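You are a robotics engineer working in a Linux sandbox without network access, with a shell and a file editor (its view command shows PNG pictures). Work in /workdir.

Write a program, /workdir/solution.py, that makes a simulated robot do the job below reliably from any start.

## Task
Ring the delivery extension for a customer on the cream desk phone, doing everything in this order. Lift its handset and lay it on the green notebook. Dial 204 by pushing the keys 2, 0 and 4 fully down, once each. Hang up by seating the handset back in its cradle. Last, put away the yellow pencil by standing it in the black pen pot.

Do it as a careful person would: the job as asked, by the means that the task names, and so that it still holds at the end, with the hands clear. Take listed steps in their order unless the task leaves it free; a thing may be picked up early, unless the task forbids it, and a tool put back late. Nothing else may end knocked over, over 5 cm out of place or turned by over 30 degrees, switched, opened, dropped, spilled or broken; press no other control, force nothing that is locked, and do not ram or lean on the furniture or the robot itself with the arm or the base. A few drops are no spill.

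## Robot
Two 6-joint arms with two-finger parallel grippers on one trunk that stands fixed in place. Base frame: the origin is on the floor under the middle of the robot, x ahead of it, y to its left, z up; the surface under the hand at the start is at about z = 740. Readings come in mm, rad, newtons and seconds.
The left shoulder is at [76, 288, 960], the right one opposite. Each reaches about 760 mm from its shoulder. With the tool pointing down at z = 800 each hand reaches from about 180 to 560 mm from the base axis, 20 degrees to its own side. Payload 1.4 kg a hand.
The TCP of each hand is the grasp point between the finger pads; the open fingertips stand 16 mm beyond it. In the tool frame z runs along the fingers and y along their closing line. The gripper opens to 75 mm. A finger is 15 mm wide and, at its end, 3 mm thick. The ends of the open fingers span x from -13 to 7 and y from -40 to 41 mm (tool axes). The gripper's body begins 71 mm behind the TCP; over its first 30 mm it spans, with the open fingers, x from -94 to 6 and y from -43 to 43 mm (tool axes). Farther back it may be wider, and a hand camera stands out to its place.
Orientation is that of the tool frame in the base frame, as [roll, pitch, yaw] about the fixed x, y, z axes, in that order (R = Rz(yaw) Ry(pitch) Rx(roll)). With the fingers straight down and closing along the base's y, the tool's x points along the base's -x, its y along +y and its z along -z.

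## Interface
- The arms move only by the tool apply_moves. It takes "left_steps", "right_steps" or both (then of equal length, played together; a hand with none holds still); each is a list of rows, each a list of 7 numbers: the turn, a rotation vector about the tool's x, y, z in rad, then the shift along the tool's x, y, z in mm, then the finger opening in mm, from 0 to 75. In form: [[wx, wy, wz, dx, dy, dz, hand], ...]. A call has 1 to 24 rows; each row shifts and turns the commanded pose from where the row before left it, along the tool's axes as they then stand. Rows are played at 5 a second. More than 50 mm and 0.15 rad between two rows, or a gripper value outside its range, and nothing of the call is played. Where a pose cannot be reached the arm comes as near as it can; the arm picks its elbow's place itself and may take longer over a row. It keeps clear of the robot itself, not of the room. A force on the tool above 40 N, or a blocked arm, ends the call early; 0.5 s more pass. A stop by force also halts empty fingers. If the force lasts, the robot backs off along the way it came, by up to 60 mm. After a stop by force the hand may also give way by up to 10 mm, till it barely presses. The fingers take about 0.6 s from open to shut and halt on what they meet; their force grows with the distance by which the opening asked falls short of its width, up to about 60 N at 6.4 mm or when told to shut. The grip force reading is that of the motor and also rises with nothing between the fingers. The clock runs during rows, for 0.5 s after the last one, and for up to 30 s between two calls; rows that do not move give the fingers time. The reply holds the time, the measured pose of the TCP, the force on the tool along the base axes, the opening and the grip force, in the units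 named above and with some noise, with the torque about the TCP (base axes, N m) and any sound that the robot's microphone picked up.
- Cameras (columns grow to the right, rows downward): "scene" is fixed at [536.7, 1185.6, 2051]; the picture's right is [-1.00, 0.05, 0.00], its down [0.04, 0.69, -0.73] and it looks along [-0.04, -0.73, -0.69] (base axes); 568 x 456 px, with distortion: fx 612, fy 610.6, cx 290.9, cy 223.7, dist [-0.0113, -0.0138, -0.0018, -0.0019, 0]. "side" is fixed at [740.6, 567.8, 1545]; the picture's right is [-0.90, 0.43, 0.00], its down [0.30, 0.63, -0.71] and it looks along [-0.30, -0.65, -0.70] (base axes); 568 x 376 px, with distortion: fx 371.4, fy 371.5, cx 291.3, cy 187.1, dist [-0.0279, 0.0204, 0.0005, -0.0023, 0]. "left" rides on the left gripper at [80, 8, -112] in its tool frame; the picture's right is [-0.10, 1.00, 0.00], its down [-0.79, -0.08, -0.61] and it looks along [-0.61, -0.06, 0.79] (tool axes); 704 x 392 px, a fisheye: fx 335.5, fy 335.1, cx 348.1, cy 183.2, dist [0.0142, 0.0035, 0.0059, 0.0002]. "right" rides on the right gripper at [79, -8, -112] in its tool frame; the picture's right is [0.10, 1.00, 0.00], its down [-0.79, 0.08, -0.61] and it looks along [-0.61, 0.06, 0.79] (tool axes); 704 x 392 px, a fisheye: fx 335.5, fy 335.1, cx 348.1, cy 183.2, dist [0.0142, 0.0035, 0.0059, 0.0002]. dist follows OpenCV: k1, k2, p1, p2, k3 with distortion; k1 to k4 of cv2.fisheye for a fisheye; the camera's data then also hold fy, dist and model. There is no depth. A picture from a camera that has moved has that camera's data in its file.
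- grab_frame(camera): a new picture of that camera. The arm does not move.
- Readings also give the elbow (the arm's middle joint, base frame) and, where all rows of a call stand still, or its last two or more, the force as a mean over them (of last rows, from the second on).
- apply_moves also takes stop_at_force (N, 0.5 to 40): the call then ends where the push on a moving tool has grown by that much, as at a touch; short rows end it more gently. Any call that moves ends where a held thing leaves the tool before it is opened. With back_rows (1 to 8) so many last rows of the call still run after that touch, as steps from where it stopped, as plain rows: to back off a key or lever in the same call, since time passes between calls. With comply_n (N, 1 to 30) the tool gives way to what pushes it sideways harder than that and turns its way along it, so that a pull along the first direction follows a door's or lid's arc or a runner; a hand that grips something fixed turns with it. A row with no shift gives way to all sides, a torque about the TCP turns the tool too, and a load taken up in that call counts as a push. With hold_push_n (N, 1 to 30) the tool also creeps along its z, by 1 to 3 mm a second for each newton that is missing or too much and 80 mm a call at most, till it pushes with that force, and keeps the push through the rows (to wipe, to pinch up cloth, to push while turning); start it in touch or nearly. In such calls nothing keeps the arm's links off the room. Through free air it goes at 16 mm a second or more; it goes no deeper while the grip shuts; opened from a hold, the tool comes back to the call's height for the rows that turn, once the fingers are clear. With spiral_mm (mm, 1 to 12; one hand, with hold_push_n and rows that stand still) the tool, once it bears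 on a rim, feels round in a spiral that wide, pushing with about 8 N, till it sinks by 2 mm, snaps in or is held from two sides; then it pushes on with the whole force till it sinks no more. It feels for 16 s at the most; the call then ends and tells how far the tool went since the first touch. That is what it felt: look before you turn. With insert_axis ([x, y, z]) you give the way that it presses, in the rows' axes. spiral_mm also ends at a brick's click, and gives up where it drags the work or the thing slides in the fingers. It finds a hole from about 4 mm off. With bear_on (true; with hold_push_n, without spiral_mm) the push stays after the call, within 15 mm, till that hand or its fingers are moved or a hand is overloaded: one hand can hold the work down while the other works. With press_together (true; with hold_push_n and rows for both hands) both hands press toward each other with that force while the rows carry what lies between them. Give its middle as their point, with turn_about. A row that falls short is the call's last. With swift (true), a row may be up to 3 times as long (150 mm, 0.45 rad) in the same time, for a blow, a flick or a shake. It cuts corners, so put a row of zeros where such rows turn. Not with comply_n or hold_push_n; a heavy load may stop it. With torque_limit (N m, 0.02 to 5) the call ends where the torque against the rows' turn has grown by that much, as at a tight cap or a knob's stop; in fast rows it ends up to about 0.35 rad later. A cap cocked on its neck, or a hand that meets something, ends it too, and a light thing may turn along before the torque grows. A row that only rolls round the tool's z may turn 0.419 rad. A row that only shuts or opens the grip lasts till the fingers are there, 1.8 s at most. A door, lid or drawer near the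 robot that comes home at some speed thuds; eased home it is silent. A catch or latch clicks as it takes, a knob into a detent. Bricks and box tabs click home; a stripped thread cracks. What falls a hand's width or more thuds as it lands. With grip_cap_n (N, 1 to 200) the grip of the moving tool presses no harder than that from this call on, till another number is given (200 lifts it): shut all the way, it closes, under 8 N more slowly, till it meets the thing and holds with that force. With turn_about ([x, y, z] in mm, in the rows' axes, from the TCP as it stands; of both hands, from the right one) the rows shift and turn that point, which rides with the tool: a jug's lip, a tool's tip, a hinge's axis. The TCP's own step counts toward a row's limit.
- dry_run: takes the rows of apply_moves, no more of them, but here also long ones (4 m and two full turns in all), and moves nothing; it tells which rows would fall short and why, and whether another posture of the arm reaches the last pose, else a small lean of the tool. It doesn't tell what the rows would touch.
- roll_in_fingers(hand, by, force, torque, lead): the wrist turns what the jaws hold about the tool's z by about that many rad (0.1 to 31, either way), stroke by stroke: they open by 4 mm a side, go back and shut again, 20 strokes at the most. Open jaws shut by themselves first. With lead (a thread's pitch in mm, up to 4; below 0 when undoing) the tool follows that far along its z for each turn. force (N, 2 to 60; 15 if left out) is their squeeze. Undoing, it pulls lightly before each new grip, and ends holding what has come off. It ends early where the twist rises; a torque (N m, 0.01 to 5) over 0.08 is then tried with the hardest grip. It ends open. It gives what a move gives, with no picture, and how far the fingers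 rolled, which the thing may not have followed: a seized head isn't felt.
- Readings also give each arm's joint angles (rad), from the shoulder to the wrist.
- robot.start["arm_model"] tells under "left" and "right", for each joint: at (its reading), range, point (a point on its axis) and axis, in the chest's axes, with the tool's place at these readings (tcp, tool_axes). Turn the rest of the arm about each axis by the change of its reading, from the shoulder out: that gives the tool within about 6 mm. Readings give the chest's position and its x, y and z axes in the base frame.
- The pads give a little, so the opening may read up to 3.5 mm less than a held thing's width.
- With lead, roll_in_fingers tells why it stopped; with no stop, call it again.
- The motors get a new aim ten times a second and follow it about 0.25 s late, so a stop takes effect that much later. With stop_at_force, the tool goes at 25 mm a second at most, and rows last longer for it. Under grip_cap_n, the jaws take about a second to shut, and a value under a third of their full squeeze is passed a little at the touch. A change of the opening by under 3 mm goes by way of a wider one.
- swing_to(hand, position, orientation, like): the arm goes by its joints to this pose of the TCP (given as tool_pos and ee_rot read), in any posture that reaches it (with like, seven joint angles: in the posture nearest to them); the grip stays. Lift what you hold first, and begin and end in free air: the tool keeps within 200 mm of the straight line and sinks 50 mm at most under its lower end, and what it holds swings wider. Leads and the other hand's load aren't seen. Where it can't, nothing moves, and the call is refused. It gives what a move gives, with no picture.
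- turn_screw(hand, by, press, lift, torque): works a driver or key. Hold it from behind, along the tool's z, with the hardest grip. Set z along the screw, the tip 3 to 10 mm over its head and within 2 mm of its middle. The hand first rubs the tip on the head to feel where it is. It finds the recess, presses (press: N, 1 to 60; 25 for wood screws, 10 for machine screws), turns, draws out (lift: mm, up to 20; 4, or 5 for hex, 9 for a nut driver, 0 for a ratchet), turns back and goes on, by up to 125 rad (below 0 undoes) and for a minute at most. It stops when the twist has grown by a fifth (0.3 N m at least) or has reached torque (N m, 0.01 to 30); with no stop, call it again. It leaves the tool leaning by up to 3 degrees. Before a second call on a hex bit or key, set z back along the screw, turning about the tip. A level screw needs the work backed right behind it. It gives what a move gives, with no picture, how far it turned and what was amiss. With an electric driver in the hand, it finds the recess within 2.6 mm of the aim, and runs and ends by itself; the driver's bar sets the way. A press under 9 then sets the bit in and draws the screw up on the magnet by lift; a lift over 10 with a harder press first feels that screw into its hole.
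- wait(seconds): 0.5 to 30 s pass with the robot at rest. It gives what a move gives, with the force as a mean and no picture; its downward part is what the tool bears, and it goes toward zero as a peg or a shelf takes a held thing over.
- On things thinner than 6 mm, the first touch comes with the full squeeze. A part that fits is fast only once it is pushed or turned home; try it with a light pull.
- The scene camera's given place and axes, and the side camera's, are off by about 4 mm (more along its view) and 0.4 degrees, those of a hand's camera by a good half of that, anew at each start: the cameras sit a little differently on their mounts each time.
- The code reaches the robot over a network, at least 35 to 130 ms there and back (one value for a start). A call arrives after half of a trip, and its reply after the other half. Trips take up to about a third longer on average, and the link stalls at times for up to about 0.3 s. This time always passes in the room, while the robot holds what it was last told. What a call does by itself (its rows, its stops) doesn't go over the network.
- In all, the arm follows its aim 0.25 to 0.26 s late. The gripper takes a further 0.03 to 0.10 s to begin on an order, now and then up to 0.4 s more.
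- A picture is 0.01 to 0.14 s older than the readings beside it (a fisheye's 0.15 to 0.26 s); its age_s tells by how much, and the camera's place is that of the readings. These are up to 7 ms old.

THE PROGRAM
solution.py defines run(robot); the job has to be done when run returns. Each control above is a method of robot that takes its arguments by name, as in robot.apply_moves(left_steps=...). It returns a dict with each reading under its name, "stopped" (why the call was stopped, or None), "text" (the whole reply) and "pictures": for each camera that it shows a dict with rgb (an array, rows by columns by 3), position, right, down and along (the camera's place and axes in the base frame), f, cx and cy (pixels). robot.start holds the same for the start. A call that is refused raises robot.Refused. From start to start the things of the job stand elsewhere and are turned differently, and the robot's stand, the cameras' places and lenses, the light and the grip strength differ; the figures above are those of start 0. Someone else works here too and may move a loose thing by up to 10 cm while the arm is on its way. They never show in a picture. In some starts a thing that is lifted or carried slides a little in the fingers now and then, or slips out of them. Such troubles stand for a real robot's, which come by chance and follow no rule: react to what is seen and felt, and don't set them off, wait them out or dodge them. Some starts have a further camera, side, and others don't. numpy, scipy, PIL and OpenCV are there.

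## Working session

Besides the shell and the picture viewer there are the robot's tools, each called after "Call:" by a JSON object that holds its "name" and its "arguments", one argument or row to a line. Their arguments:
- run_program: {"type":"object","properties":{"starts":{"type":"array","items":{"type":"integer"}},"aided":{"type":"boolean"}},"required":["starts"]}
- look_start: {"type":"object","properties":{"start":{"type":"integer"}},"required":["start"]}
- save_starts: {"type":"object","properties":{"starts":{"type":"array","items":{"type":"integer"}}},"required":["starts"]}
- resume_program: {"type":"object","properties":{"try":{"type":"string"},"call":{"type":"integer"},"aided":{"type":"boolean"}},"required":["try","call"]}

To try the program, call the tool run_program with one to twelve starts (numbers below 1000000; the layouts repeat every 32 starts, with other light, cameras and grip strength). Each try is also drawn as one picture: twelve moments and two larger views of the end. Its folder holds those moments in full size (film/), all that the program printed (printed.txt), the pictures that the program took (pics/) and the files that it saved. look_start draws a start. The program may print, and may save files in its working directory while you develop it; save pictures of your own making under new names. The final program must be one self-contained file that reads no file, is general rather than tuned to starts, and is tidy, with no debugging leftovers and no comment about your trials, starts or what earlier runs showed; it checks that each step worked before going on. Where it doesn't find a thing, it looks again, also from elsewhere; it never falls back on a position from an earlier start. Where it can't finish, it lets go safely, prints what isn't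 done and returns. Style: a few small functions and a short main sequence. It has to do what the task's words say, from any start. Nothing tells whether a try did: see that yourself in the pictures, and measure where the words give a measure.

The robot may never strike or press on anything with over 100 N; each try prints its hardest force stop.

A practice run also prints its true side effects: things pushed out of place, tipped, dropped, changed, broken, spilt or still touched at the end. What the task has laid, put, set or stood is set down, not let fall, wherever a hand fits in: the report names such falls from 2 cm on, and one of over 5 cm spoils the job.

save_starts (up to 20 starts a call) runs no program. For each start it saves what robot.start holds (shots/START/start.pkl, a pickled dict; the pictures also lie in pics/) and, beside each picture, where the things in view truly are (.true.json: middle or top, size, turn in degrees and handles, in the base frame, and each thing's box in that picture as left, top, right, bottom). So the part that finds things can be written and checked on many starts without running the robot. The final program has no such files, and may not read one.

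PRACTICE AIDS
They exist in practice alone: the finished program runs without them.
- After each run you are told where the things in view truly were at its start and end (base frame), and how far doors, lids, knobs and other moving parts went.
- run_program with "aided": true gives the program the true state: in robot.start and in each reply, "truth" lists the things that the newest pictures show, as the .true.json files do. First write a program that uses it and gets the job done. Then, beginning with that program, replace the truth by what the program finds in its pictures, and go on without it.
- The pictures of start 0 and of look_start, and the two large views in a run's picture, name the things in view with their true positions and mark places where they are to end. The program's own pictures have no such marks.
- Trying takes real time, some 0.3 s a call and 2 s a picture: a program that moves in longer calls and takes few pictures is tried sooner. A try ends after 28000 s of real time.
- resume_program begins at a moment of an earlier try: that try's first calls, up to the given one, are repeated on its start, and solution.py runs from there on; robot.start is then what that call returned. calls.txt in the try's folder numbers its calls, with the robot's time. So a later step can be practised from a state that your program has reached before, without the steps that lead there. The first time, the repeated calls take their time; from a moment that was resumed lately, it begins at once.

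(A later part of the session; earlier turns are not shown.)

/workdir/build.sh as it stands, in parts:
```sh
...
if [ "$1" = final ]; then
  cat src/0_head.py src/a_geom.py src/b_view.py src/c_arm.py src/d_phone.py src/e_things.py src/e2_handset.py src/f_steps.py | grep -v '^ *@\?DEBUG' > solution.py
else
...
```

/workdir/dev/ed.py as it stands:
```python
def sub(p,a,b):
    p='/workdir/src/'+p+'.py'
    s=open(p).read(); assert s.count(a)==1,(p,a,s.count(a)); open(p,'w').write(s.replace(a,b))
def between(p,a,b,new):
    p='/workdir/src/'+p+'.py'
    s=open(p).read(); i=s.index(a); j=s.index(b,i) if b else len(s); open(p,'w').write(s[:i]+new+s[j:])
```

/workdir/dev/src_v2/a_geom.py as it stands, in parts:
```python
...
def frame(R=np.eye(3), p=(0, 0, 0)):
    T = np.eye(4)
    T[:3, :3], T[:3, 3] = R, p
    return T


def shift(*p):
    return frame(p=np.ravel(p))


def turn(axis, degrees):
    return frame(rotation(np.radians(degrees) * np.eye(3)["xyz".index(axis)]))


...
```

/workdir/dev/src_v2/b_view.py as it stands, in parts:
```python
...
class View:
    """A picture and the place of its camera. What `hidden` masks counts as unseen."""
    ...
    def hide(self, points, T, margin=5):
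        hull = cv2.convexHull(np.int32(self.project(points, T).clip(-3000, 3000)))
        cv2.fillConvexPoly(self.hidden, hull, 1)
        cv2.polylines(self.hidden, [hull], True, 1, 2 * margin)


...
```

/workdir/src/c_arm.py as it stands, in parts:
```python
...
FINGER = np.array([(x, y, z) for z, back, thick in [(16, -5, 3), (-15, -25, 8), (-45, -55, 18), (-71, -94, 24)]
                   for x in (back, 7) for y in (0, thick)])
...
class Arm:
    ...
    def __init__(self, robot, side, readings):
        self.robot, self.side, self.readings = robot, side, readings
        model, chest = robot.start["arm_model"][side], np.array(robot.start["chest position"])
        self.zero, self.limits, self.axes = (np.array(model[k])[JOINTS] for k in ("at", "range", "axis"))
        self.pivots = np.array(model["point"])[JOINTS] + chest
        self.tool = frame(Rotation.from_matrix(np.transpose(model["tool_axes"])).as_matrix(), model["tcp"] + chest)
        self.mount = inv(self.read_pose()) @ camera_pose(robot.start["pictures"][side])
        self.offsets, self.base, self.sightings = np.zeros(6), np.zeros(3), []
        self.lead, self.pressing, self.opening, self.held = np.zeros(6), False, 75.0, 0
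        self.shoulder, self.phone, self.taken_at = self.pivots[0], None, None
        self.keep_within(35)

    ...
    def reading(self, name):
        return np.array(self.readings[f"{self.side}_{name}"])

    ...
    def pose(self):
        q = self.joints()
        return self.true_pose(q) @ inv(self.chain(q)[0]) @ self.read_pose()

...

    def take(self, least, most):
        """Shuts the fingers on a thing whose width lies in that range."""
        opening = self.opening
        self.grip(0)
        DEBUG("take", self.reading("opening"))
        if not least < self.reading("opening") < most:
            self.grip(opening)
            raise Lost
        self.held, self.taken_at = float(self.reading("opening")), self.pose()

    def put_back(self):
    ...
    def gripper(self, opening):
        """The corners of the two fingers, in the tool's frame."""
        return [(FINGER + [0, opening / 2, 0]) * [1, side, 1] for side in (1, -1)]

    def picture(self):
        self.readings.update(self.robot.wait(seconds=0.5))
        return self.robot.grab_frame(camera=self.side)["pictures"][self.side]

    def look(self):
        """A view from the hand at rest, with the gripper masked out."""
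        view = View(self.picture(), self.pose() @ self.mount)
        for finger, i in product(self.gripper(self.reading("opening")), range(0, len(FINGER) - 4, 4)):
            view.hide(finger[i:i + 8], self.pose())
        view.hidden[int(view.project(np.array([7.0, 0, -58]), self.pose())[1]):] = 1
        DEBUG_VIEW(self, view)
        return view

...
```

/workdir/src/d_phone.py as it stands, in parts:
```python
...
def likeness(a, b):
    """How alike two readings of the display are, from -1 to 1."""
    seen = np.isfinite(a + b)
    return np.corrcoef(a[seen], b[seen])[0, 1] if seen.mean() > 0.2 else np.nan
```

```bash
cd /workdir && cat src/d_phone.py src/e_things.py src/e2_handset.py
```

```text
# ---------------------------------------------------------------- the phone
# Its frame sits on top of the 5 key: x to the right, y up the face, z out of it.

SLOPE = 50
KEYS = {name: (21.0 * (i % 3 - 1), 18.5 * (1 - i // 3)) for i, name in enumerate("123456789*0#")}
DARK_PATCHES = ([(x, y, 7.7, 5.8, 0, 1.4) for x, y in KEYS.values()]
                + [(x, y, 10.9, 6.2, 0, 1.4) for x, y in [(-52.2, 18.5), (-52.2, -9.5), (55.1, 18.5), (55.1, -9.5), (55.1, -37)]]
                + [(1.9, 106.9, 55.4, 32.3, 2.1, 0)])  # keys and display: middle, half size, top, height
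BEZEL = 57.2


def phone_pose(x, y, yaw):
    return shift(x, y, DESK + 70) @ turn("z", yaw - 90) @ turn("x", SLOPE)


def face_outline(eye):
    points, normals = [(x, BEZEL, -2.2) for x in np.linspace(-60, 65, 16)], [(0, -1, 0)] * 16
    for x, y, a, b, top, height in DARK_PATCHES:
        for nx, ny in [(1, 0), (-1, 0), (0, 1), (0, -1)]:
            z = top - height * (nx * (eye[0] - x) + ny * (eye[1] - y) > 0)
            for t in np.linspace(-0.6, 0.6, 3) if height else np.linspace(-0.92, 0.92, 14):
                points.append((x + a * (nx + t * abs(ny)), y + b * (ny + t * abs(nx)), z))
                normals.append((nx, ny, 0))
    return np.array(points), np.array(normals), np.cross(normals, [0, 0, 1])


def face_brightness(x, y):
    shade = np.where(y > BEZEL, 0.3, 1.0)
    for cx, cy, a, b, _, height in DARK_PATCHES:
        shade -= (0.7 if height else 0.3) * np.clip((a - abs(x - cx)) / 3 + 0.5, 0, 1) * np.clip((b - abs(y - cy)) / 3 + 0.5, 0, 1)
    return shade


def fine_pattern(image):
    """An image less most of its local mean, and zero where it is unseen."""
    seen = np.isfinite(image)
    mean = ndimage.gaussian_filter(np.nan_to_num(image), 3) / (ndimage.gaussian_filter(1.0 * seen, 3) + 1e-6)
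    return np.float32(np.nan_to_num(image - mean))


def match_face(view, planes, across, along, cell=3):
    """The place in one of the planes that looks most like the phone's face: how much so, and its pose."""
    i, j = int(across / cell), int(along / cell)
    x, y = np.meshgrid(np.arange(-22 - i, 23 + i) * cell, np.arange(-16 - j, 50 + j) * cell)
    pattern = fine_pattern(face_brightness(x[j:-j, i:-i], y[j:-j, i:-i]))
    image, trials = cv2.GaussianBlur(view.light, (0, 0), 1.0), []
    for T in planes:
        flat = fine_pattern(view.read(image, view.project(np.dstack([x, y, 0 * x]), T)))
        energy = cv2.matchTemplate(flat**2 + 0.2, np.ones_like(pattern), cv2.TM_CCORR)
        _, score, _, at = cv2.minMaxLoc(cv2.matchTemplate(flat, pattern, cv2.TM_CCORR) / np.sqrt(energy) / norm(pattern))
        trials.append((score, T @ shift((at[0] - i) * cell, (at[1] - j) * cell, 0)))
    return max(trials, key=lambda trial: trial[0])


def search_phone(view):
    """The phone's rough pose in a view from afar, or None."""
    planes = [turn("z", yaw) @ phone_pose(ahead, 0, 0) for yaw in range(-60, 61, 10) for ahead in range(450, 851, 33)]
    score, T = match_face(view, planes, 550, 90)
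    DEBUG("search phone", score, T[:3, 3], heading(-T[:3, 2]))
    return T if score > 0.3 else None


def track_phone(view, guess):
    """The phone's exact pose in a close view, or None."""
    planes = [guess @ turn("z", roll) @ shift(0, 0, depth) for roll in (-5, 0, 5) for depth in range(-60, 61, 10)]
    for wide in (False, True):
        T = match_face(view, planes, 90, 90)[1] if wide else guess
        T, agree, seen = fit_edges(view, view.light, T, face_outline, (4, 4, 3, 2, 1.5), (8, 8, 8, 20, 20, 20))
        DEBUG("track", wide, agree, seen)
        if agree >= max(60, 0.75 * seen):
            return T
    return None


def see_phone(arm):
    """Looks at the phone, and corrects both its pose and the arm's. Returns the view, or None."""
    view = arm.look()
    T = track_phone(view, arm.phone)
    if T is None:
        return None
    arm.phone = arm.calibrate(T, DESK + 70, phone_pose(0, 0, 0)[2, :3])
    view.pose = arm.pose() @ arm.mount
    DEBUG_PHONE(arm, view)
    return view


def find_phone(arm):
    """Seeks the phone from afar, then looks at it closely."""
    arm.rise(240)
    for aside, yaw in [(0.8, 0), (1, 35), (0.4, -25), (0.6, 10)]:
        side = np.sign(arm.shoulder[1])
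        arm.move(hand_pose([290, aside * arm.shoulder[1], DESK + 340], side * yaw, 52))
        arm.phone = search_phone(arm.look())
        if arm.phone is not None:
            middle = apply(arm.phone, [0, 45, 0])
            yaw = arm.bearing(middle)
            arm.move(hand_pose(apply(turn("z", yaw), [370, 0, 0]) + [*arm.shoulder[:2], DESK + 260], yaw, 70))
            if view := see_phone(arm):
                return view
    raise Unfinished("the phone was not found")


def close_in(arm, stages):
    """Goes through poses that are given in the phone's frame, seeing the phone anew at each."""
    for _ in range(4):
        for stage in stages:
            expected = inv(arm.phone)
            arm.settle(arm.phone @ stage, 2.5)
            tool = arm.pose()
            view = see_phone(arm)
            if view is None or gap(expected @ tool, inv(arm.phone) @ arm.pose())[0] > 20:
                break
        else:
            return view
        if view is None:
            arm.move(arm.pose() @ shift(0, 0, -80))
            find_phone(arm)
    raise Unfinished("the phone could not be kept in sight")


def read_display(arm, view):
    x, y = np.meshgrid(np.arange(-48.0, 52), np.arange(80.0, 134))
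    return view.read(view.light, view.project(np.dstack([x, y, 0 * x + 2]), arm.phone))


def digits_shown(display):
    """How many digits the phone has taken; 4 if it shows a longer notice than the answer to a call.

    The display scales its line to fit, so the letters' height tells how long the line is."""
    rows = np.nanmean(display**2, axis=1)
    weights = np.nan_to_num((rows - np.nanmin(rows)) / (np.nanmax(rows) - np.nanmin(rows)) - 0.1).clip(0)
    height = np.sqrt(12 * np.cov(np.arange(len(rows)), aweights=weights, ddof=0))
    DEBUG("text height", height)
    return np.sum(height < np.array([31, 23.5, 17.5, 12.1]))


def likeness(a, b):
    """How alike two readings of the display are, from -1 to 1."""
    seen = np.isfinite(a + b)
    return np.corrcoef(a[seen], b[seen])[0, 1] if seen.mean() > 0.2 else np.nan


# ---------------------------------------------------------------- things on the desk
# A thing's frame sits on the desk under its middle, with x along its length.

Thing = namedtuple("Thing", "name length width heights tint least_score")


def greenness(rgb):
    r, g, b = np.moveaxis(rgb, -1, 0)
    return np.clip((g - np.maximum(r, b)) / (g + 0.05) / 0.16 - 0.2, 0, 1)


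def yellowness(rgb):
    r, g, b = np.moveaxis(rgb, -1, 0)
    return np.clip((np.minimum(r, g) - b - 0.6 * np.maximum(0, r - 1.5 * g)) / (r + 0.15) / 0.22 - 0.15, 0, 1)


def darkness(rgb):
    return np.clip((0.55 - rgb.mean(axis=-1)) / 0.2, 0, 1)


NOTEBOOK = Thing("green notebook", 210, 155, [13], greenness, 0.4)
PENCIL = Thing("yellow pencil", 164, 8, [4], yellowness, 0.55)
POT = Thing("pen pot", 78, 78, [0, 45, 92], darkness, 0.55)


def plan_view(view, image, x, y, height):
    """An image as it lies on a level plane over the desk."""
    return view.read(image, view.project(np.dstack([x, y, 0 * x + DESK + height])))


def balanced(view):
    """The picture's colours as fractions of the desk's."""
    x, y = np.mgrid[280:680:8, -450:450:8]
    colours = plan_view(view, view.rgb, x, y, 0).reshape(-1, 3)
    colours = colours[np.isfinite(colours[:, 0])]
    if len(colours) < 50:
        return view.rgb / 200
    return view.rgb / np.median(colours[colours.sum(axis=1) >= np.percentile(colours.sum(axis=1), 60)], axis=0)


def mean_over(image, weights):
    return cv2.filter2D(image, -1, weights / weights.sum(), borderType=cv2.BORDER_CONSTANT)


def spot(view, thing, near, half=(250, 250), cell=2):
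    """Where a view best shows a thing, in a field round a pose: how well (0 to 1), and its pose."""
    x, y = np.meshgrid(*(np.arange(m - h, m + h, cell) for m, h in zip(near[:2, 3], half)), indexing="ij")
    tint = thing.tint(balanced(view))
    shape = np.fmin.reduce([plan_view(view, tint, x, y, height) for height in thing.heights])
    unseen, shape = np.float32(np.isnan(shape)), np.float32(np.nan_to_num(shape))
    shape = ndimage.white_tophat(shape, int((1.4 * thing.width + 12) / cell))
    radius = int(np.hypot(thing.length, thing.width) / 2 + 25) // cell
    a, b = np.mgrid[-radius:radius + 1, -radius:radius + 1] * cell
    best = (0, near)
    for yaw in np.radians(np.arange(0, 180, 2.5)):
        outside = np.maximum(abs(a * np.cos(yaw) + b * np.sin(yaw)) - thing.length / 2,
                             abs(b * np.cos(yaw) - a * np.sin(yaw)) - thing.width / 2)
        inside = np.clip(0.5 - outside / cell, 0, 1)
        rim = np.clip(1 - abs(outside - 9) / 9, 0, 1)
        scores = mean_over(shape + 0.3 * unseen, inside) - mean_over(shape, rim)
        at = np.unravel_index(scores.argmax(), scores.shape)
        if scores[at] > best[0]:
            best = (scores[at], shift(x[at], y[at], DESK) @ turn("z", np.degrees(yaw)))
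    return best


def overviews(arm):
    """Views of the desk, one after the other: from the fixed cameras, then from the hand."""
    for camera in ("scene", "side"):
        if camera in arm.robot.start["pictures"]:
            yield View(arm.robot.grab_frame(camera=camera)["pictures"][camera])
    for x, y in [(400, 0.4), (400, -0.2), (400, 1.1), (560, 0.7), (560, 0)]:
        yield arm.look_down(np.array([x, y * arm.shoulder[1], DESK]), 440)


def inspect(arm, thing, guess):
    """Looks down on a thing from close by. Returns its pose, or None."""
    for _ in range(3):
        score, pose = spot(arm.look_down(guess[:3, 3]), thing, guess)
        DEBUG_THING("inspect", thing, score, pose)
        if score < 0.35:
            return None
        if score > thing.least_score and gap(pose, guess)[0] < 45:
            return pose
        guess = pose
    return None


def find(arm, thing):
    arm.rise()
    for view in overviews(arm):
        score, guess = spot(view, thing, shift(450, 0.6 * arm.shoulder[1], DESK), (270, 400), 3)
        DEBUG_THING("overview", thing, score, guess)
        if score > 0.28 and (pose := inspect(arm, thing, guess)) is not None:
            return pose
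    raise Unfinished(f"the {thing.name} was not found")


# ---------------------------------------------------------------- seeing the handset
# Its frame sits under its middle, level with what it rests on, with x toward the earpiece.

CRADLE = shift(-103, 46.5, -3.4) @ turn("z", 90)


def arch(x):
    """The height of the handset's back."""
    return 38.5 - 13.6 * (x / 98) ** 2


def handset_outline(eye):
    """Each point is on the upper or the lower edge, whichever the eye sees farther out."""
    pairs, normals = [], []
    for side in (1, -1):
        for x in np.linspace(-88, 88, 23):
            pairs.append([(x, side * 21.8, arch(x)), (x, side * 23.8, 7) if abs(x) > 58 else (x, side * 21.8, arch(x) - 10.7)])
            normals.append((0, side, 0))
        for y in np.linspace(-15, 15, 8):
            pairs.append([(side * 97.3, y, 28), (side * 97.3, y, 7)])
            normals.append((side, 0, 0))
    pairs, normals = np.array(pairs), np.array(normals)
    outward = np.arctan2(np.sum((pairs - eye) * normals[:, None], axis=2), eye[2] - pairs[..., 2])
    return pairs[np.arange(len(pairs)), outward.argmax(axis=1)], normals, np.cross(normals, UP)


def fit_handset(view, guess, spread=(1, 3, 4, 8, 8, 3)):
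    """How much of a plain, pale handset a view shows near a pose (0 to 1), and its exact pose."""
    T, agree, seen = fit_edges(view, np.sqrt(view.rgb), guess, handset_outline, (8, 6, 4, 3, 2), spread, 1.0)
    back = np.array([(x, y, arch(x)) for x in range(-88, 89, 2) for y in (-13, 0, 13)])
    light = view.read(view.light / np.percentile(view.light, 80), view.project(back, T)).reshape(-1, 3)
    marked = (abs(np.diff(light, axis=0)) > 0.04) | (light[1:] < 0.6)
    return agree / max(seen, 40) - 2 * marked.mean(), T


def handset_guesses(view, near, facing):
    """The likeliest poses near a point: lying any way, or with the earpiece propped up on the phone."""
    places = np.mgrid[-180:181:5, -180:181:5, 0:1].reshape(3, -1).T + [*near[:2], DESK + 4]
    points, normals, _ = (part[::2] for part in handset_outline(1e4 * UP + 0))
    points[:, 2] = arch(points[:, 0])
    image, trials = cv2.GaussianBlur(view.light, (0, 0), 1.0), []
    for yaw, tilt in [*product(range(0, 180, 5), [0]), *product(facing + np.arange(-30, 31, 5), (12, 24, 36))]:
        T = turn("z", yaw) @ shift(-90, 0, 0) @ turn("y", -tilt) @ shift(90, 0, 0)
        outer, inner, core = (view.read(image, view.project(places[:, None] + apply(T, points + out * normals))) for out in (4, -4, -12))
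        scores = np.nansum(np.tanh(abs(inner - outer) / 0.6) - np.tanh(abs(inner - core) / 0.6), axis=1)
        trials.append((scores.max(), shift(places[scores.argmax()]) @ T))
    guesses = []
    for _, T in sorted(trials, key=lambda trial: -trial[0]):
        if all(gap(T, other)[0] > 15 or gap(T, other)[1] > 15 for other in guesses):
            guesses.append(T)
    return guesses[:6]


def search_handset(arm, last):
    """The handset's likeliest pose in views from three sides, taken where it was last and then farther afield."""
    facing = heading(-arm.phone[:3, 2])
    for offset in [(-40, 0, 0), (-180, 0, 0), (-60, 160, 0), (-60, -160, 0)]:
        point = apply(shift(*last[:2, 3], DESK + 20) @ turn("z", facing), offset)
        views = [arm.look_down(point, aside=aside) for aside in (-28, 0, 28)]
        trials = []
        for guess in [T for view in views for T in handset_guesses(view, point, facing)]:
            best, second, _ = sorted((fit_handset(view, guess) for view in views), key=lambda fit: -fit[0])
            trials.append(((best[0] + second[0]) / 2, best[1]))
        score, T = max(trials, key=lambda trial: trial[0])
        DEBUG_HANDSET("search", score, T)
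        if score > 0.55:
            return T if T[:3, 0] @ (last @ turn("z", -15))[:3, 0] > 0 else T @ turn("z", 180)
    raise Unfinished("the handset was not found")
```

```bash
cd /workdir && cat src/dbg.py src/f_steps.py
```

```text
import pickle
np.set_printoptions(precision=1, suppress=True, linewidth=170)
LOG=[]; VIEWS=[]; STATE={'truth':{}, 'n':0, 'moves':[]}
NAMES={'green notebook':'notebook','yellow pencil':'pencil','pen pot':'pen pot','handset':'coaching phone handset'}
OUT=open('debug.txt','w')
_print=print
def print(*a,**k):
    _print(*a,**k,file=OUT,flush=True)
def DEBUG(*a):
    print('[%d]'%STATE['n'],*[round(float(x),2) if isinstance(x,(float,np.floating)) else x for x in a])
def DEBUG_MOVE(arm,d,a): STATE['moves'].append((STATE['n'],round(float(d),1),round(float(a),1)))
def DEBUG_LAG(x): print('%.1f'%x,end=' '); return x
def DEBUG_VIEW(arm,view):
    VIEWS.append(dict(n=STATE['n'],side=arm.side,picture=view.picture,pose=view.pose.copy(),hidden=view.hidden.copy(),tool=arm.pose(),phone=arm.phone,truth=dict(STATE['truth']),opening=float(arm.reading('opening'))))
def true_phone():
    t=STATE['truth'].get('coaching phone cradle')
    if t:
        yaw=t['yaw']+90; c=apply(shift(t['top'])@turn('z',yaw),[-32.6,-103,0]); return phone_pose(c[0],c[1],yaw)
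def DEBUG_PHONE(arm,view):
    VIEWS[-1].update(pose=view.pose.copy(),tool=arm.pose(),phone=arm.phone)
    P=true_phone()
    DEBUG(arm.side,'offs',np.degrees(arm.offsets),arm.base,'phone',arm.phone[:3,3] if P is None else (arm.phone-P)[:3,3],round(heading(-arm.phone[:3,2]),1))
def DEBUG_THING(tag,thing,score,pose):
    t=STATE['truth'].get(NAMES.get(thing.name))
    DEBUG(tag,thing.name,score,None if pose is None else (pose[:2,3].round().tolist(),round(heading(pose[:3,0]))),t and (t['centre'],t['yaw'],t['tilt']))
def DEBUG_TRUTH(tag,name):
    t=STATE['truth'].get(NAMES.get(name,name)); DEBUG(tag,name,t and (t['centre'],t['yaw'],t['tilt']))
def true_handset(t): return shift(t['centre'])@turn('z',t['yaw']+90)@turn('y',-t['tilt'])@shift(0,0,-19.5)
def DEBUG_HANDSET(tag,score,T):
    t=STATE['truth'].get('coaching phone handset'); e=None
    if t:
        Tt=true_handset(t); D=shift(0,0,-27)@inv(Tt)@T@shift(0,0,27); e=np.r_[D[:3,3],np.degrees(rotvec(D[:3,:3]))]
    DEBUG(tag,'handset',score,T[:3,3],round(heading(T[:3,0])),round(np.degrees(np.arcsin(T[2,0]))),'err',e)
def DEBUG_HELD(arm, grasp, name="handset"):
    if not STATE['truth']: return
    arm.look()
    if name=="handset": return DEBUG_HANDSET('held',float(arm.reading('opening')),arm.pose() @ inv(grasp))
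    T = arm.pose() @ inv(grasp) @ shift(91, 0, 3.5)
    DEBUG_TRUTH(f"held {arm.reading('opening')} est {T[:3, 3]} {heading(T[:3, 0]):.0f} {np.degrees(np.arcsin(T[2, 0])):.0f}", name)
def DEBUG_RUN(f):
    def g(robot):
        try: f(Spy(robot))
        except Exception:
            import traceback; print(traceback.format_exc()); _print(traceback.format_exc())
        finally: save()
    return g
class Spy:
    def __init__(s,r):
        s.r=r; s.start=r.start; s.Refused=r.Refused; s.note(r.start)
    def note(s,out):
        for t in out.get('truth') or []: STATE['truth'][t['name']]=t
    def __getattr__(s,n):
        def f(**k):
            out=getattr(s.r,n)(**k); STATE['n']+=1; s.note(out)
            LOG.append((n,k,{a:b for a,b in out.items() if a!='pictures' or k.get('camera') in ('scene','side')}))
            extra=[x for x in out['text'].split('\n') if not x.startswith(('time','left_','right_','chest','taken','stops so')) and 'joints allow' not in x]
            if extra or out['stopped']: DEBUG('  !',out.get('time'),out['stopped'],extra)
            return out
        return f
def save(): pickle.dump(dict(log=LOG,views=VIEWS,moves=STATE['moves']),open('log.pkl','wb'))


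# ---------------------------------------------------------------- moving the handset
# A grasp is the tool's pose in the handset's frame.

GRASPS = [hand_pose([along, 0, 27], 0, pitch) for pitch, along in [(75, 0), (65, 0), (65, -15), (60, -15), (60, -27)]]
ODD_GRASPS = [shift(along, 0, 27 + abs(lean) / 5) @ turn("x", lean) @ hand_pose([0, 0, 0], 0, pitch)
              for lean in (0, 12, -12, 24, -24, 35, -35)
              for pitch, along in [(75, 0), (90, 0), (60, -15), (105, 15), (60, -35), (120, 35)]]


def choose(arms, options):
    """The first arm that reaches all the poses of one of its options, and that option."""
    for arm in arms:
        if arm.phone is None:
            find_phone(arm)
        for option, poses in options(arm):
            if arm.reaches(*poses):
                DEBUG("chose", arm.side, [arm.solve(T)[0].round(2).tolist() for T in poses[:1]])
                return arm, option
        arm.park()
    raise Unfinished("neither arm reaches")


def in_cradle(job):
    """Looks closely at the cradle. Tells whether the handset is in it, and notes whether it is fully seated."""
    arm = job.arm
    view = close_in(arm, [CRADLE @ job.grasp @ shift(0, 0, -80)])
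    seat = arm.phone @ CRADLE
    score, seen = fit_handset(view, seat, (0.01, 0.01, 1, 8, 4, 0.01))
    job.seated = score > 0.5 and abs((inv(seat) @ seen)[0, 3] - 1) < 2.5
    job.display, rough = read_display(arm, view), fit_handset(view, seat, (2, 3, 3, 8, 6, 4))
    DEBUG("seated?", job.seated, score, (inv(seat) @ seen)[:3, 3], "rough", rough[0], (inv(seat) @ rough[1])[:3, 3])
    DEBUG_HANDSET("seat", score, seat)
    arm.move(seat @ job.grasp @ shift(0, 0, -130))
    return job.seated or rough[0] > 0.5


def on_notebook(job):
    """Looks down on where the handset should lie. Tells whether it does, with both ends on the notebook."""
    view = job.arm.look_down(job.handset[:3, 3])
    green, notebook = spot(view, NOTEBOOK, job.notebook)
    flat = shift(*job.handset[:2, 3], DESK + NOTEBOOK.heights[0]) @ turn("z", heading(job.handset[:3, 0]))
    score, seen = fit_handset(view, flat, (1, 1, 4, 8, 8, 0.3))
    DEBUG_THING("under", NOTEBOOK, green, notebook)
    DEBUG_HANDSET("on notebook?", score, seen)
    ends = abs(apply(inv(notebook) @ seen, [(-85, 0, 0), (85, 0, 0)])).max(axis=0)
    if green < 0.35 or score < 0.55 or ends[0] > NOTEBOOK.length / 2 or ends[1] > NOTEBOOK.width / 2 - 10:
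        return False
    if np.any(np.array(gap(seen, job.handset)) > [13, 5]):
        job.handset = seen
    return True


def locate_handset(job):
    """Looks where the handset was last, and then all round. Notes its pose and what it lies on."""
    arm, job.seated = job.arm, False
    arm.grip(64)
    if gap(job.handset, arm.phone @ CRADLE)[0] < 130 and in_cradle(job):
        job.place, job.handset = "cradle", arm.phone @ CRADLE
        return
    arm.rise(230)
    if not (found := on_notebook(job)):
        job.handset = search_handset(arm, job.handset)
        found = on_notebook(job)
    job.place = "notebook" if found and arm.reaches(job.handset @ job.grasp, within=10) else "astray"
    DEBUG("place", job.place)


def take_from_cradle(job):
    arm, grasp = job.arm, job.grasp
    arm.move(arm.phone @ CRADLE @ grasp @ shift(0, 0, -130))
    close_in(arm, [CRADLE @ grasp @ shift(0, 0, -back) for back in (80, 35)])
    arm.settle(arm.phone @ CRADLE @ grasp, step=12)
    see_phone(arm)
    DEBUG("at grasp", (inv(arm.phone @ CRADLE) @ arm.pose() @ inv(grasp))[:3, 3])
    arm.settle(arm.phone @ CRADLE @ grasp, step=12)
    arm.take(36, 50)
    DEBUG_HELD(arm, grasp)
    free = arm.phone @ CRADLE @ shift(10, 0, 10) @ grasp
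    arm.move(free, 6)
    arm.move(shift(45 * UP) @ free, 12)
    DEBUG_HELD(arm, grasp)


def take_from_desk(job):
    arm = job.arm
    if job.place == "astray":
        job.held_by = next((grasp for grasp in ODD_GRASPS if arm.reaches(job.handset @ grasp)), None)
        DEBUG("odd grasp", job.held_by is not None and job.held_by[:3, 2:].T.round(2).tolist())
        if job.held_by is None:
            raise Unfinished("the handset lies out of reach")
    arm.grip(72)
    for back in (150, 70):
        arm.settle(job.handset @ job.held_by @ shift(0, 0, -back), 2.5)
        score, seen = fit_handset(arm.look(), job.handset, (1, 3, 4, 2, 8, 5))
        DEBUG_HANDSET("near", score, seen)
        if score < 0.35:
            raise Lost
        if job.place == "astray" or gap(seen, job.handset)[0] > 8:
            job.handset = seen
    arm.settle(job.handset @ job.held_by, step=15)
    arm.take(36, 54)
    DEBUG_HELD(arm, job.held_by)
    arm.move(shift(70 * UP) @ arm.pose(), 15)


def resting_pose(job):
    """The handset lengthwise on the notebook, turned as little as may be."""
    arm, natural = job.arm, heading(-job.arm.phone[:3, 2]) - 10
    top = job.notebook @ shift(0, 0, NOTEBOOK.heights[0])
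    poses = [(top @ turn("z", end + skew), skew) for end in (0, 180) for skew in range(-24, 25, 4)]
    poses.sort(key=lambda p: abs((heading(p[0][:3, 0]) - natural + 180) % 360 - 180) + abs(p[1]) ** 2 / 30)
    return next((T for T, _ in poses if arm.reaches(T @ job.grasp, T @ job.held_by, shift(45 * UP) @ T @ job.held_by)), poses[0][0])


def put_on_notebook(job):
    arm, rest = job.arm, resting_pose(job) @ job.held_by
    arm.move(shift(80 * UP) @ rest, 25)
    arm.settle(shift(45 * UP) @ rest, 3, 20)
    DEBUG_HELD(arm, job.held_by)
    arm.touch(shift(25 * UP) @ rest, -UP, 48)
    DEBUG("touch", (arm.pose() - rest)[:3, 3])
    arm.move(arm.pose())
    DEBUG_HELD(arm, job.held_by)


def put_in_cradle(job):
    """Lowers the handset onto the cradle a little too far up, and slides it down to its stop."""
    arm, grasp = job.arm, job.grasp
    arm.move(arm.phone @ CRADLE @ shift(18, 0, 80) @ grasp, 25)
    close_in(arm, [CRADLE @ shift(14, 0, 50) @ grasp])
    for along, aside in [(14, 0), (22, 3), (22, -3), (14, 0)]:
        close_in(arm, [CRADLE @ shift(along, aside, 24) @ grasp])
        seat = arm.phone @ CRADLE
        arm.settle(seat @ shift(along, aside, 24) @ grasp)
        DEBUG_HELD(arm, grasp)
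        arm.touch(seat @ shift(along, aside, 17) @ grasp, -seat[:3, 2], 32)
        DEBUG("touch", (inv(seat) @ arm.pose() @ inv(grasp))[:3, 3])
        DEBUG_HELD(arm, grasp)
        if (inv(seat) @ arm.pose() @ inv(grasp))[2, 3] < 5:
            break
    start = shift(1.5 * seat[:3, 2]) @ arm.pose()
    arm.move(start)
    arm.touch(shift(-4 * seat[:3, 0]) @ start, -seat[:3, 0], along + 4)
    DEBUG("slide", (inv(seat) @ arm.pose() @ inv(grasp))[:3, 3])
    arm.move(arm.pose())
    DEBUG_HELD(arm, grasp)


def carry_handset(job, put):
    """Takes the handset from where it lies and puts it down, and then sees what has become of it."""
    arm, job.held_by = job.arm, job.grasp
    with suppress(Lost):
        take_from_cradle(job) if job.place == "cradle" else take_from_desk(job)
        put(job)
    arm.grip(64)
    job.handset = arm.pose() @ inv(job.held_by)
    DEBUG("let go at", job.handset[:3, 3])
    arm.move(arm.pose() @ shift(0, 0, -60), 15)
    locate_handset(job)


def lay_handset(job):
    for _ in range(5):
        if job.place == "notebook":
            return
        job.notebook = find(job.arm, NOTEBOOK)
        job.arm.grip(64)
        carry_handset(job, put_on_notebook)
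    raise Unfinished("the handset would not stay on the notebook")


def hang_up(job):
    call = job.display
    locate_handset(job)
    for _ in range(4):
        lay_handset(job)
        carry_handset(job, put_in_cradle)
        DEBUG("display", likeness(call, job.display))
        if job.seated and not likeness(call, job.display) > 0.8:
            return
    raise Unfinished("the handset would not sit in its cradle")


# ---------------------------------------------------------------- dialling

NUMBER = "204"


def pointer_for(arm, key):
    """The tool's pose with its shut tip on a key, in the phone's frame; None if out of reach.

    It is the steepest that the arm reaches, so that the wrist stays above the things on the desk."""
    side = np.sign(arm.shoulder[1])
    for lean, yaw in product(range(20, -16, -5), (12, 20)):
        pointer = (shift(*KEYS[key], 0) @ turn("y", -side * yaw) @ hand_pose([0, 0, 0], 90, 90 + lean, -side * 90)
                   @ shift(4 - TIP[0], 0, -TIP[2]))
        if arm.reaches(arm.phone @ shift(0, 0, -14) @ pointer, arm.phone @ shift(0, 0, 25) @ pointer):
            return pointer
    return None


def keypad_options(arm):
    pointers = [pointer_for(arm, key) for key in NUMBER]
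    return [(pointers, [])] if all(pointer is not None for pointer in pointers) else []


def press_key(arm, pointer):
    """Pushes a key until it clicks and on to its stop, and lets go of it at once, so that it cannot bounce."""
    arm.move(arm.phone @ shift(0, 0, 13) @ pointer)
    since_click = 0
    for lag in arm.creep(arm.phone @ shift(0, 0, 7) @ pointer, -arm.phone[:3, 2], 28, 1.3):
        since_click += since_click > 0 or "click" in arm.readings["text"]
        if since_click > 3 or lag > 10:
            break
    DEBUG(" push", since_click, lag, (inv(arm.phone) @ arm.pose() - pointer)[:3, 3])
    arm.withdraw(shift(arm.phone[:3, :3] @ [0, 12, 25]) @ arm.pose())
    arm.move(arm.phone @ shift(0, 15, 35) @ pointer)


def key_in(job, arm, pointer, digits):
    """Presses a key if the display shows so many digits. Tells whether it then shows one more."""
    for presses in range(4):
        job.display = read_display(arm, close_in(arm, [shift(0, 0, 20) @ pointer]))
        shown = digits_shown(job.display)
        if shown != digits or presses == 3:
            return presses > 0 and shown == digits + 1
        press_key(arm, pointer)


def dial(job):
    """Dials the number. Tells whether the call went through."""
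    job.arm.park()
    arm, pointers = choose(job.arms[::-1], keypad_options)
    arm.grip(0)
    arm.move(arm.phone @ shift(0, 30, 100) @ pointers[0])
    close_in(arm, [shift(0, 10, 55) @ pointers[0]])
    answered = all(key_in(job, arm, pointer, digits) for digits, pointer in enumerate(pointers))
    arm.move(arm.phone @ shift(0, 30, 100) @ pointers[-1])
    arm.park()
    return answered


# ---------------------------------------------------------------- the pencil
# It is taken near one end; `pinch` is the tool's pose in a frame at the other end, with x along the pencil.

PINCHES = [shift(147, 0, 0) @ hand_pose([0, 0, 0], yaw, pitch) @ shift(-corner, 0, -16)
           for yaw, pitch, corner in [(0, 112, -5), (0, 105, -5), (0, 98, -5), (0, 90, -5), (180, 57, 7)]]


def standing(pot, yaw, height, lean=0):
    """The pencil's frame when it stands over the pot's middle."""
    return shift(pot[:3, 3] + height * UP) @ turn("z", yaw) @ turn("y", lean - 90) @ shift(0, 0, -3.5)


def clearance(arm, tool, pot):
    """How far the open gripper stays from the pot and the pens that lean out of it."""
    points = apply(inv(pot) @ tool, np.vstack([*arm.gripper(34), BODY]))
    aside = abs(points[:, :2]).max(axis=1)
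    return min(np.maximum(aside - 39, points[:, 2] - 95).min(), np.maximum(aside - 58, points[:, 2] - 128).min() + 4)


def pot_yaw(arm, pot, pinch):
    """The direction from which the arm can stand the pencil in the pot, or None."""
    for yaw in arm.bearing(pot[:3, 3]) + np.array([0, 30, -30, 60, -60, 90, -90, 120, -120]):
        if arm.reaches(*(standing(pot, yaw, height, lean) @ pinch for height, lean in [(-5, 0), (0, 12), (140, 0)])):
            return yaw
    return None


def pencil_options(arm, pencil, pot):
    for room, pinch, end in product((12, 3), PINCHES, (0, 180)):
        grasp = turn("z", end) @ shift(-91, 0, 0) @ pinch
        if clearance(arm, pencil @ grasp, pot) > room and pot_yaw(arm, pot, pinch) is not None:
            yield (grasp, pinch), [pencil @ grasp, pencil @ shift(0, 0, 35) @ grasp]


def take_pencil(arm, pencil, grasp):
    arm.grip(34)
    arm.move(pencil @ shift(0, 0, 200) @ grasp)
    for height in (130, 45):
        arm.settle(pencil @ shift(0, 0, height) @ grasp, 2.5)
        score, seen = spot(arm.look(), PENCIL, pencil)
        DEBUG_THING("near", PENCIL, score, seen)
        if score < 0.45 or gap(seen, pencil)[0] > 35 or abs(seen[:3, 0] @ pencil[:3, 0]) < 0.95:
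            raise Lost
        pencil = seen if seen[:3, 0] @ pencil[:3, 0] > 0 else seen @ turn("z", 180)
    arm.settle(pencil @ shift(0, 0, 24) @ grasp, 1.5, 15)
    arm.touch(pencil @ shift(0, 0, 16) @ grasp, -UP, 40)
    DEBUG("touch", (inv(pencil) @ arm.pose() @ inv(grasp))[:3, 3])
    arm.move(arm.pose())
    arm.take(2.5, 11)
    arm.move(shift(35 * UP) @ arm.pose(), 12)


def put_in_pot(arm, pot, pinch):
    """Stands the pencil on the pot's floor, and leans it toward a wall before letting go. Returns the pot's pose."""
    DEBUG_HELD(arm, pinch, "pencil")
    arm.rise(160)
    tool = arm.pose()
    arm.move(shift(pot[:3, 3] + 230 * UP - apply(tool @ inv(pinch), [100, 0, 0])) @ tool)
    score, seen = spot(arm.look(), POT, pot)
    DEBUG_THING("over", POT, score, seen)
    DEBUG_HELD(arm, pinch, "pencil")
    pot = seen if score > 0.45 and gap(seen, pot)[0] < 30 else find(arm, POT)
    if (yaw := pot_yaw(arm, pot, pinch)) is None:
        raise Lost
    arm.settle(standing(pot, yaw, 150) @ pinch, 3, 25)
    arm.settle(standing(pot, yaw, 110) @ pinch, 2, 15)
    DEBUG_HELD(arm, pinch, "pencil")
    arm.settle(standing(pot, yaw, 45) @ pinch, 2, 10)
    arm.touch(standing(pot, yaw, 22) @ pinch, -UP, 36)
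    DEBUG("touch", (arm.pose() @ inv(pinch))[:3, 3])
    upright = shift(UP) @ arm.pose()
    foot = shift((upright @ inv(pinch))[:3, 3]) @ frame(pot[:3, :3])
    leans = [foot @ turn(axis, angle) @ inv(foot) @ upright for axis in "xy" for angle in (19, -19)]
    leans.sort(key=lambda T: -T[:3, 3] @ upright[:3, 2])
    arm.settle(next((T for T in leans if arm.reaches(T)), upright), 3, 10)
    DEBUG_HELD(arm, pinch, "pencil")
    arm.grip(34)
    arm.move(shift(50 * UP) @ arm.pose() @ shift(0, 0, -70), 15)


def pencil_in_pot(arm, pot):
    """Looks into the pot's mouth for the pencil's yellow."""
    arm.grip(75)
    view = arm.look_down(pot[:3, 3] + POT.heights[-1] * UP, 330)
    score, pot = spot(view, POT, pot)
    x, y, _ = np.moveaxis(apply(pot, np.mgrid[-32:33, -32:33, 0:1].T[0]), -1, 0)
    yellow = np.nan_to_num(plan_view(view, yellowness(balanced(view)), x, y, POT.heights[-1])).mean()
    DEBUG("in pot?", score, yellow)
    DEBUG_TRUTH("stowed", "pencil")
    return score > POT.least_score and yellow > 0.03


def stow_pencil(job):
    job.arm.park()
    arms = sorted(job.arms[::-1], key=lambda arm: arm.phone is None)
    for _ in range(5):
        pot, pencil = find(arms[0], POT), find(arms[0], PENCIL)
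        arm, (grasp, pinch) = choose(arms, lambda arm: pencil_options(arm, pencil, pot))
        DEBUG("pinch", pinch[:3, 2], "clear", clearance(arm, pencil @ grasp, pot))
        with suppress(Lost):
            take_pencil(arm, pencil, grasp)
            put_in_pot(arm, pot, pinch)
        with suppress(Lost):
            arm.put_back()
        if pencil_in_pot(arm, pot):
            return
        arm.park()
    raise Unfinished("the pencil would not go into the pot")


# ---------------------------------------------------------------- the job

def get_ready(job):
    for arm in job.arms[::-1]:
        arm.park()
    for arm in job.arms:
        arm.align_camera()
        arm.park()
    job.arm, job.grasp = choose(job.arms, lambda arm: [(g, [arm.phone @ CRADLE @ shift(0, 0, -4) @ g]) for g in GRASPS])
    job.place, job.handset = "cradle", job.arm.phone @ CRADLE


def ring(job):
    """Dials; after a wrong digit it hangs up and begins again."""
    for _ in range(2):
        if dial(job):
            return
        hang_up(job)
        lay_handset(job)
    if not dial(job):
        hang_up(job)
        raise Unfinished("the call did not go through")


STEPS = [("get ready", get_ready), ("lay the handset on the notebook", lay_handset), (f"dial {NUMBER}", ring),
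         ("hang up", hang_up), ("stand the pencil in the pot", stow_pencil)]


@DEBUG_RUN
def run(robot):
    readings = dict(robot.start)
    job = SimpleNamespace(arms=[Arm(robot, side, readings) for side in ("left", "right")], display=None)
    for i, (_, step) in enumerate(STEPS):
        try:
            DEBUG("=====", step.__name__)
            step(job)
        except (Unfinished, robot.Refused) as reason:
            print(f"Not done: {', '.join(name for name, _ in STEPS[i:])} ({reason}).")
            break
    for arm in job.arms:
        with suppress(Lost, robot.Refused):
            if arm.held:
                arm.put_back()
            arm.park()
```

```bash
cd /workdir && cat dev/ed.py && cat dev/sm.sh && cat dev/ex6.py && cp -r src dev/src_v3 && python3 - <<'EOF'
import sys; sys.path.insert(0,'dev')
from ed import *
# 1. mask the load
sub('src/c_arm.py','''        self.lead, self.pressing, self.opening, self.held = np.zeros(6), False, 75.0, 0
''','''        self.lead, self.pressing, self.opening, self.held, self.load = np.zeros(6), False, 75.0, 0, []
''')
sub('src/c_arm.py','''    def take(self, least, most):
        """Shuts the fingers on a thing whose width lies in that range."""''','''    def take(self, least, most, load=()):
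        """Shuts the fingers on a thing whose width lies in that range; `load` are its corners in the tool's frame."""''')
sub('src/c_arm.py','''        self.held, self.taken_at = float(self.reading("opening")), self.pose()
''','''        self.held, self.load, self.taken_at = float(self.reading("opening")), load, self.pose()
''')
sub('src/c_arm.py','''        """A view from the hand at rest, with the gripper masked out."""
        view = View(self.picture(), self.pose() @ self.mount)
        for finger, i in product(self.gripper(self.reading("opening")), range(0, len(FINGER) - 4, 4)):
            view.hide(finger[i:i + 8], self.pose())
''','''        """A view from the hand at rest, with the gripper and its load masked out."""
        view = View(self.picture(), self.pose() @ self.mount)
        for corners in [*self.gripper(self.reading("opening")), self.load if self.held else []]:
            for i in range(0, len(corners) - 4, 4):
                view.hide(corners[i:i + 8], self.pose())
''')
sub('src/e2_handset.py','''CRADLE = shift(-103, 46.5, -3.4) @ turn("z", 90)
''','''CRADLE = shift(-103, 46.5, -3.4) @ turn("z", 90)
HANDSET_BOX = np.array([*product(range(-102, 103, 34), (-25, 25), (0, 39))])
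''')
# 2. likeness
between('src/d_phone.py','def likeness(a, b):','\n\n\n' if False else '    return np.corrcoef','''def likeness(a, b):
    """How alike the lettering is in two readings of the display, from -1 to 1."""
    a, b = (text - text.mean(axis=1, keepdims=True) for text in (a[12:-12, 8:-8], b[12:-12, 8:-8]))
    seen = np.isfinite(a + b)
''')
EOF
tail -12 src/d_phone.py; cat dev/sc1.py
```

```text
def sub(p,a,b):
    p='/workdir/src/'+p+'.py'
    s=open(p).read(); assert s.count(a)==1,(p,a,s.count(a)); open(p,'w').write(s.replace(a,b))
def between(p,a,b,new):
    p='/workdir/src/'+p+'.py'
    s=open(p).read(); i=s.index(a); j=s.index(b,i) if b else len(s); open(p,'w').write(s[:i]+new+s[j:])
#!/bin/sh
# sm.sh run  -> condensed log
sed -E 's/^(-?[0-9]+\.[0-9] )+//' /workdir/runs/$1/debug.txt | grep -v "track\| offs \|overview\|chose\|search phone\|heard: click\|align" | cut -c1-${2:-170}

def lay_handset(job):
    job.arm, job.grasp = choose(job.arms, lambda arm: [(g, [arm.phone @ CRADLE @ shift(0, 0, -4) @ g]) for g in GRASPS])
    arm,grasp=job.arm,job.grasp
    notebook = find(job.arm, NOTEBOOK)
    f=[0,0.1,0.2,0.35,0.5,0.7,0.85][int(arm.robot.start['pictures']['scene']['f']*1000)%7]
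    try:
        take_from_cradle(job)
        rest=resting_pose(arm,notebook,grasp)
        if f: arm.move(between(arm.pose(), shift(60*UP)@rest@grasp, f),25)
    except Dropped: DEBUG('DROPPED')
    DEBUG('release',f,arm.pose()[:3,3])
    arm.grip(75)
    arm.move(shift(60*UP)@arm.pose()@shift(0,0,-60))
    arm.rise(220)
    seat=arm.phone@CRADLE
    for p in (seat[:3,3],(seat[:3,3]+notebook[:3,3])/2*[1,1,0]+[0,0,DESK],None):
        if p is None: p=np.array(STATE['truth']['coaching phone handset']['centre'],float)
        arm.move(arm.viewpoint(p,410,arm.bearing(p),84 if p[2]<800 else 60)); arm.look(); DEBUG_TRUTH('find','handset')
    arm.park()
    for camera in ('scene','side'):
        if camera in arm.robot.start['pictures']: arm.robot.grab_frame(camera=camera)
    if STATE['truth']['coaching phone handset']['centre'][0]>520: raise Unfinished('experiment')
def hang_up(job): raise Unfinished('experiment')
    weights = np.nan_to_num((rows - np.nanmin(rows)) / (np.nanmax(rows) - np.nanmin(rows)) - 0.1).clip(0)
    height = np.sqrt(12 * np.cov(np.arange(len(rows)), aweights=weights, ddof=0))
    DEBUG("text height", height)
    return np.sum(height < np.array([31, 23.5, 17.5, 12.1]))


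def likeness(a, b):
    """How alike two readings of the display are, from -1 to 1."""
    seen = np.isfinite(a + b)
    return np.corrcoef(a[seen], b[seen])[0, 1] if seen.mean() > 0.2 else np.nan


exec(open('hsl.py').read()); DEBUG=lambda *a:0
class A: pass
def disp(v):
    V=View(v['picture'],v['pose']); V.hidden=v['hidden']; a=A(); a.phone=v['phone']; return V,read_display(a,V)
def like(a,b):
    a,b=(d[12:-12,8:-8]-np.nanmean(d[12:-12,8:-8],axis=1,keepdims=True) for d in (a,b))
    seen=np.isfinite(a+b); return np.corrcoef(a[seen],b[seen])[0,1]
ims=[]
for run in sorted(glob.glob('../runs/015*')):
    L=pickle.load(open(run+'/log.pkl','rb')); txt=open(run+'/debug.txt').read()
    at=lambda n:[v for v in L['views'] if v['n']<=n][-1]
    n=[int(x) for x in re.findall(r'\[(\d+)\] text height',txt)][-1]
    _,call=disp(at(n)); ims.append(call)
    nx=[v for v in L['views'] if v['n']>n and v['opening']<45 and v['side']=='left' and v['tool'][2,3]>880][0]
    d=disp(nx)[1]; ims.append(d)
    s=run[8:]+' same %.2f'%like(call,d)
    for n in [int(x) for x in re.findall(r'\[(\d+)\] seated',txt)]:
        V,d=disp(at(n)); seat=at(n)['phone']@CRADLE
        s+=' | other %.2f digits %d '%(like(call,d),digits_shown(d))
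        for a in (0,16,32):
            sc,T=fit_handset(V,seat@shift(a,0,0),(.01,.01,1,8,4,.01)); s+=' %.2f@%.1f'%(sc,(inv(seat)@T)[0,3])
    ims.append(d); print(s)
cv2.imwrite('g.png',grid([np.uint8(np.nan_to_num(d)[::-1]**2) for d in ims],6,3))Traceback (most recent call last):
  File "<stdin>", line 4, in <module>
  File "/workdir/dev/ed.py", line 3, in sub
    s=open(p).read(); assert s.count(a)==1,(p,a,s.count(a)); open(p,'w').write(s.replace(a,b))
      ~~~~^^^
FileNotFoundError: [Errno 2] No such file or directory: '/workdir/src/src/c_arm.py.py'
```

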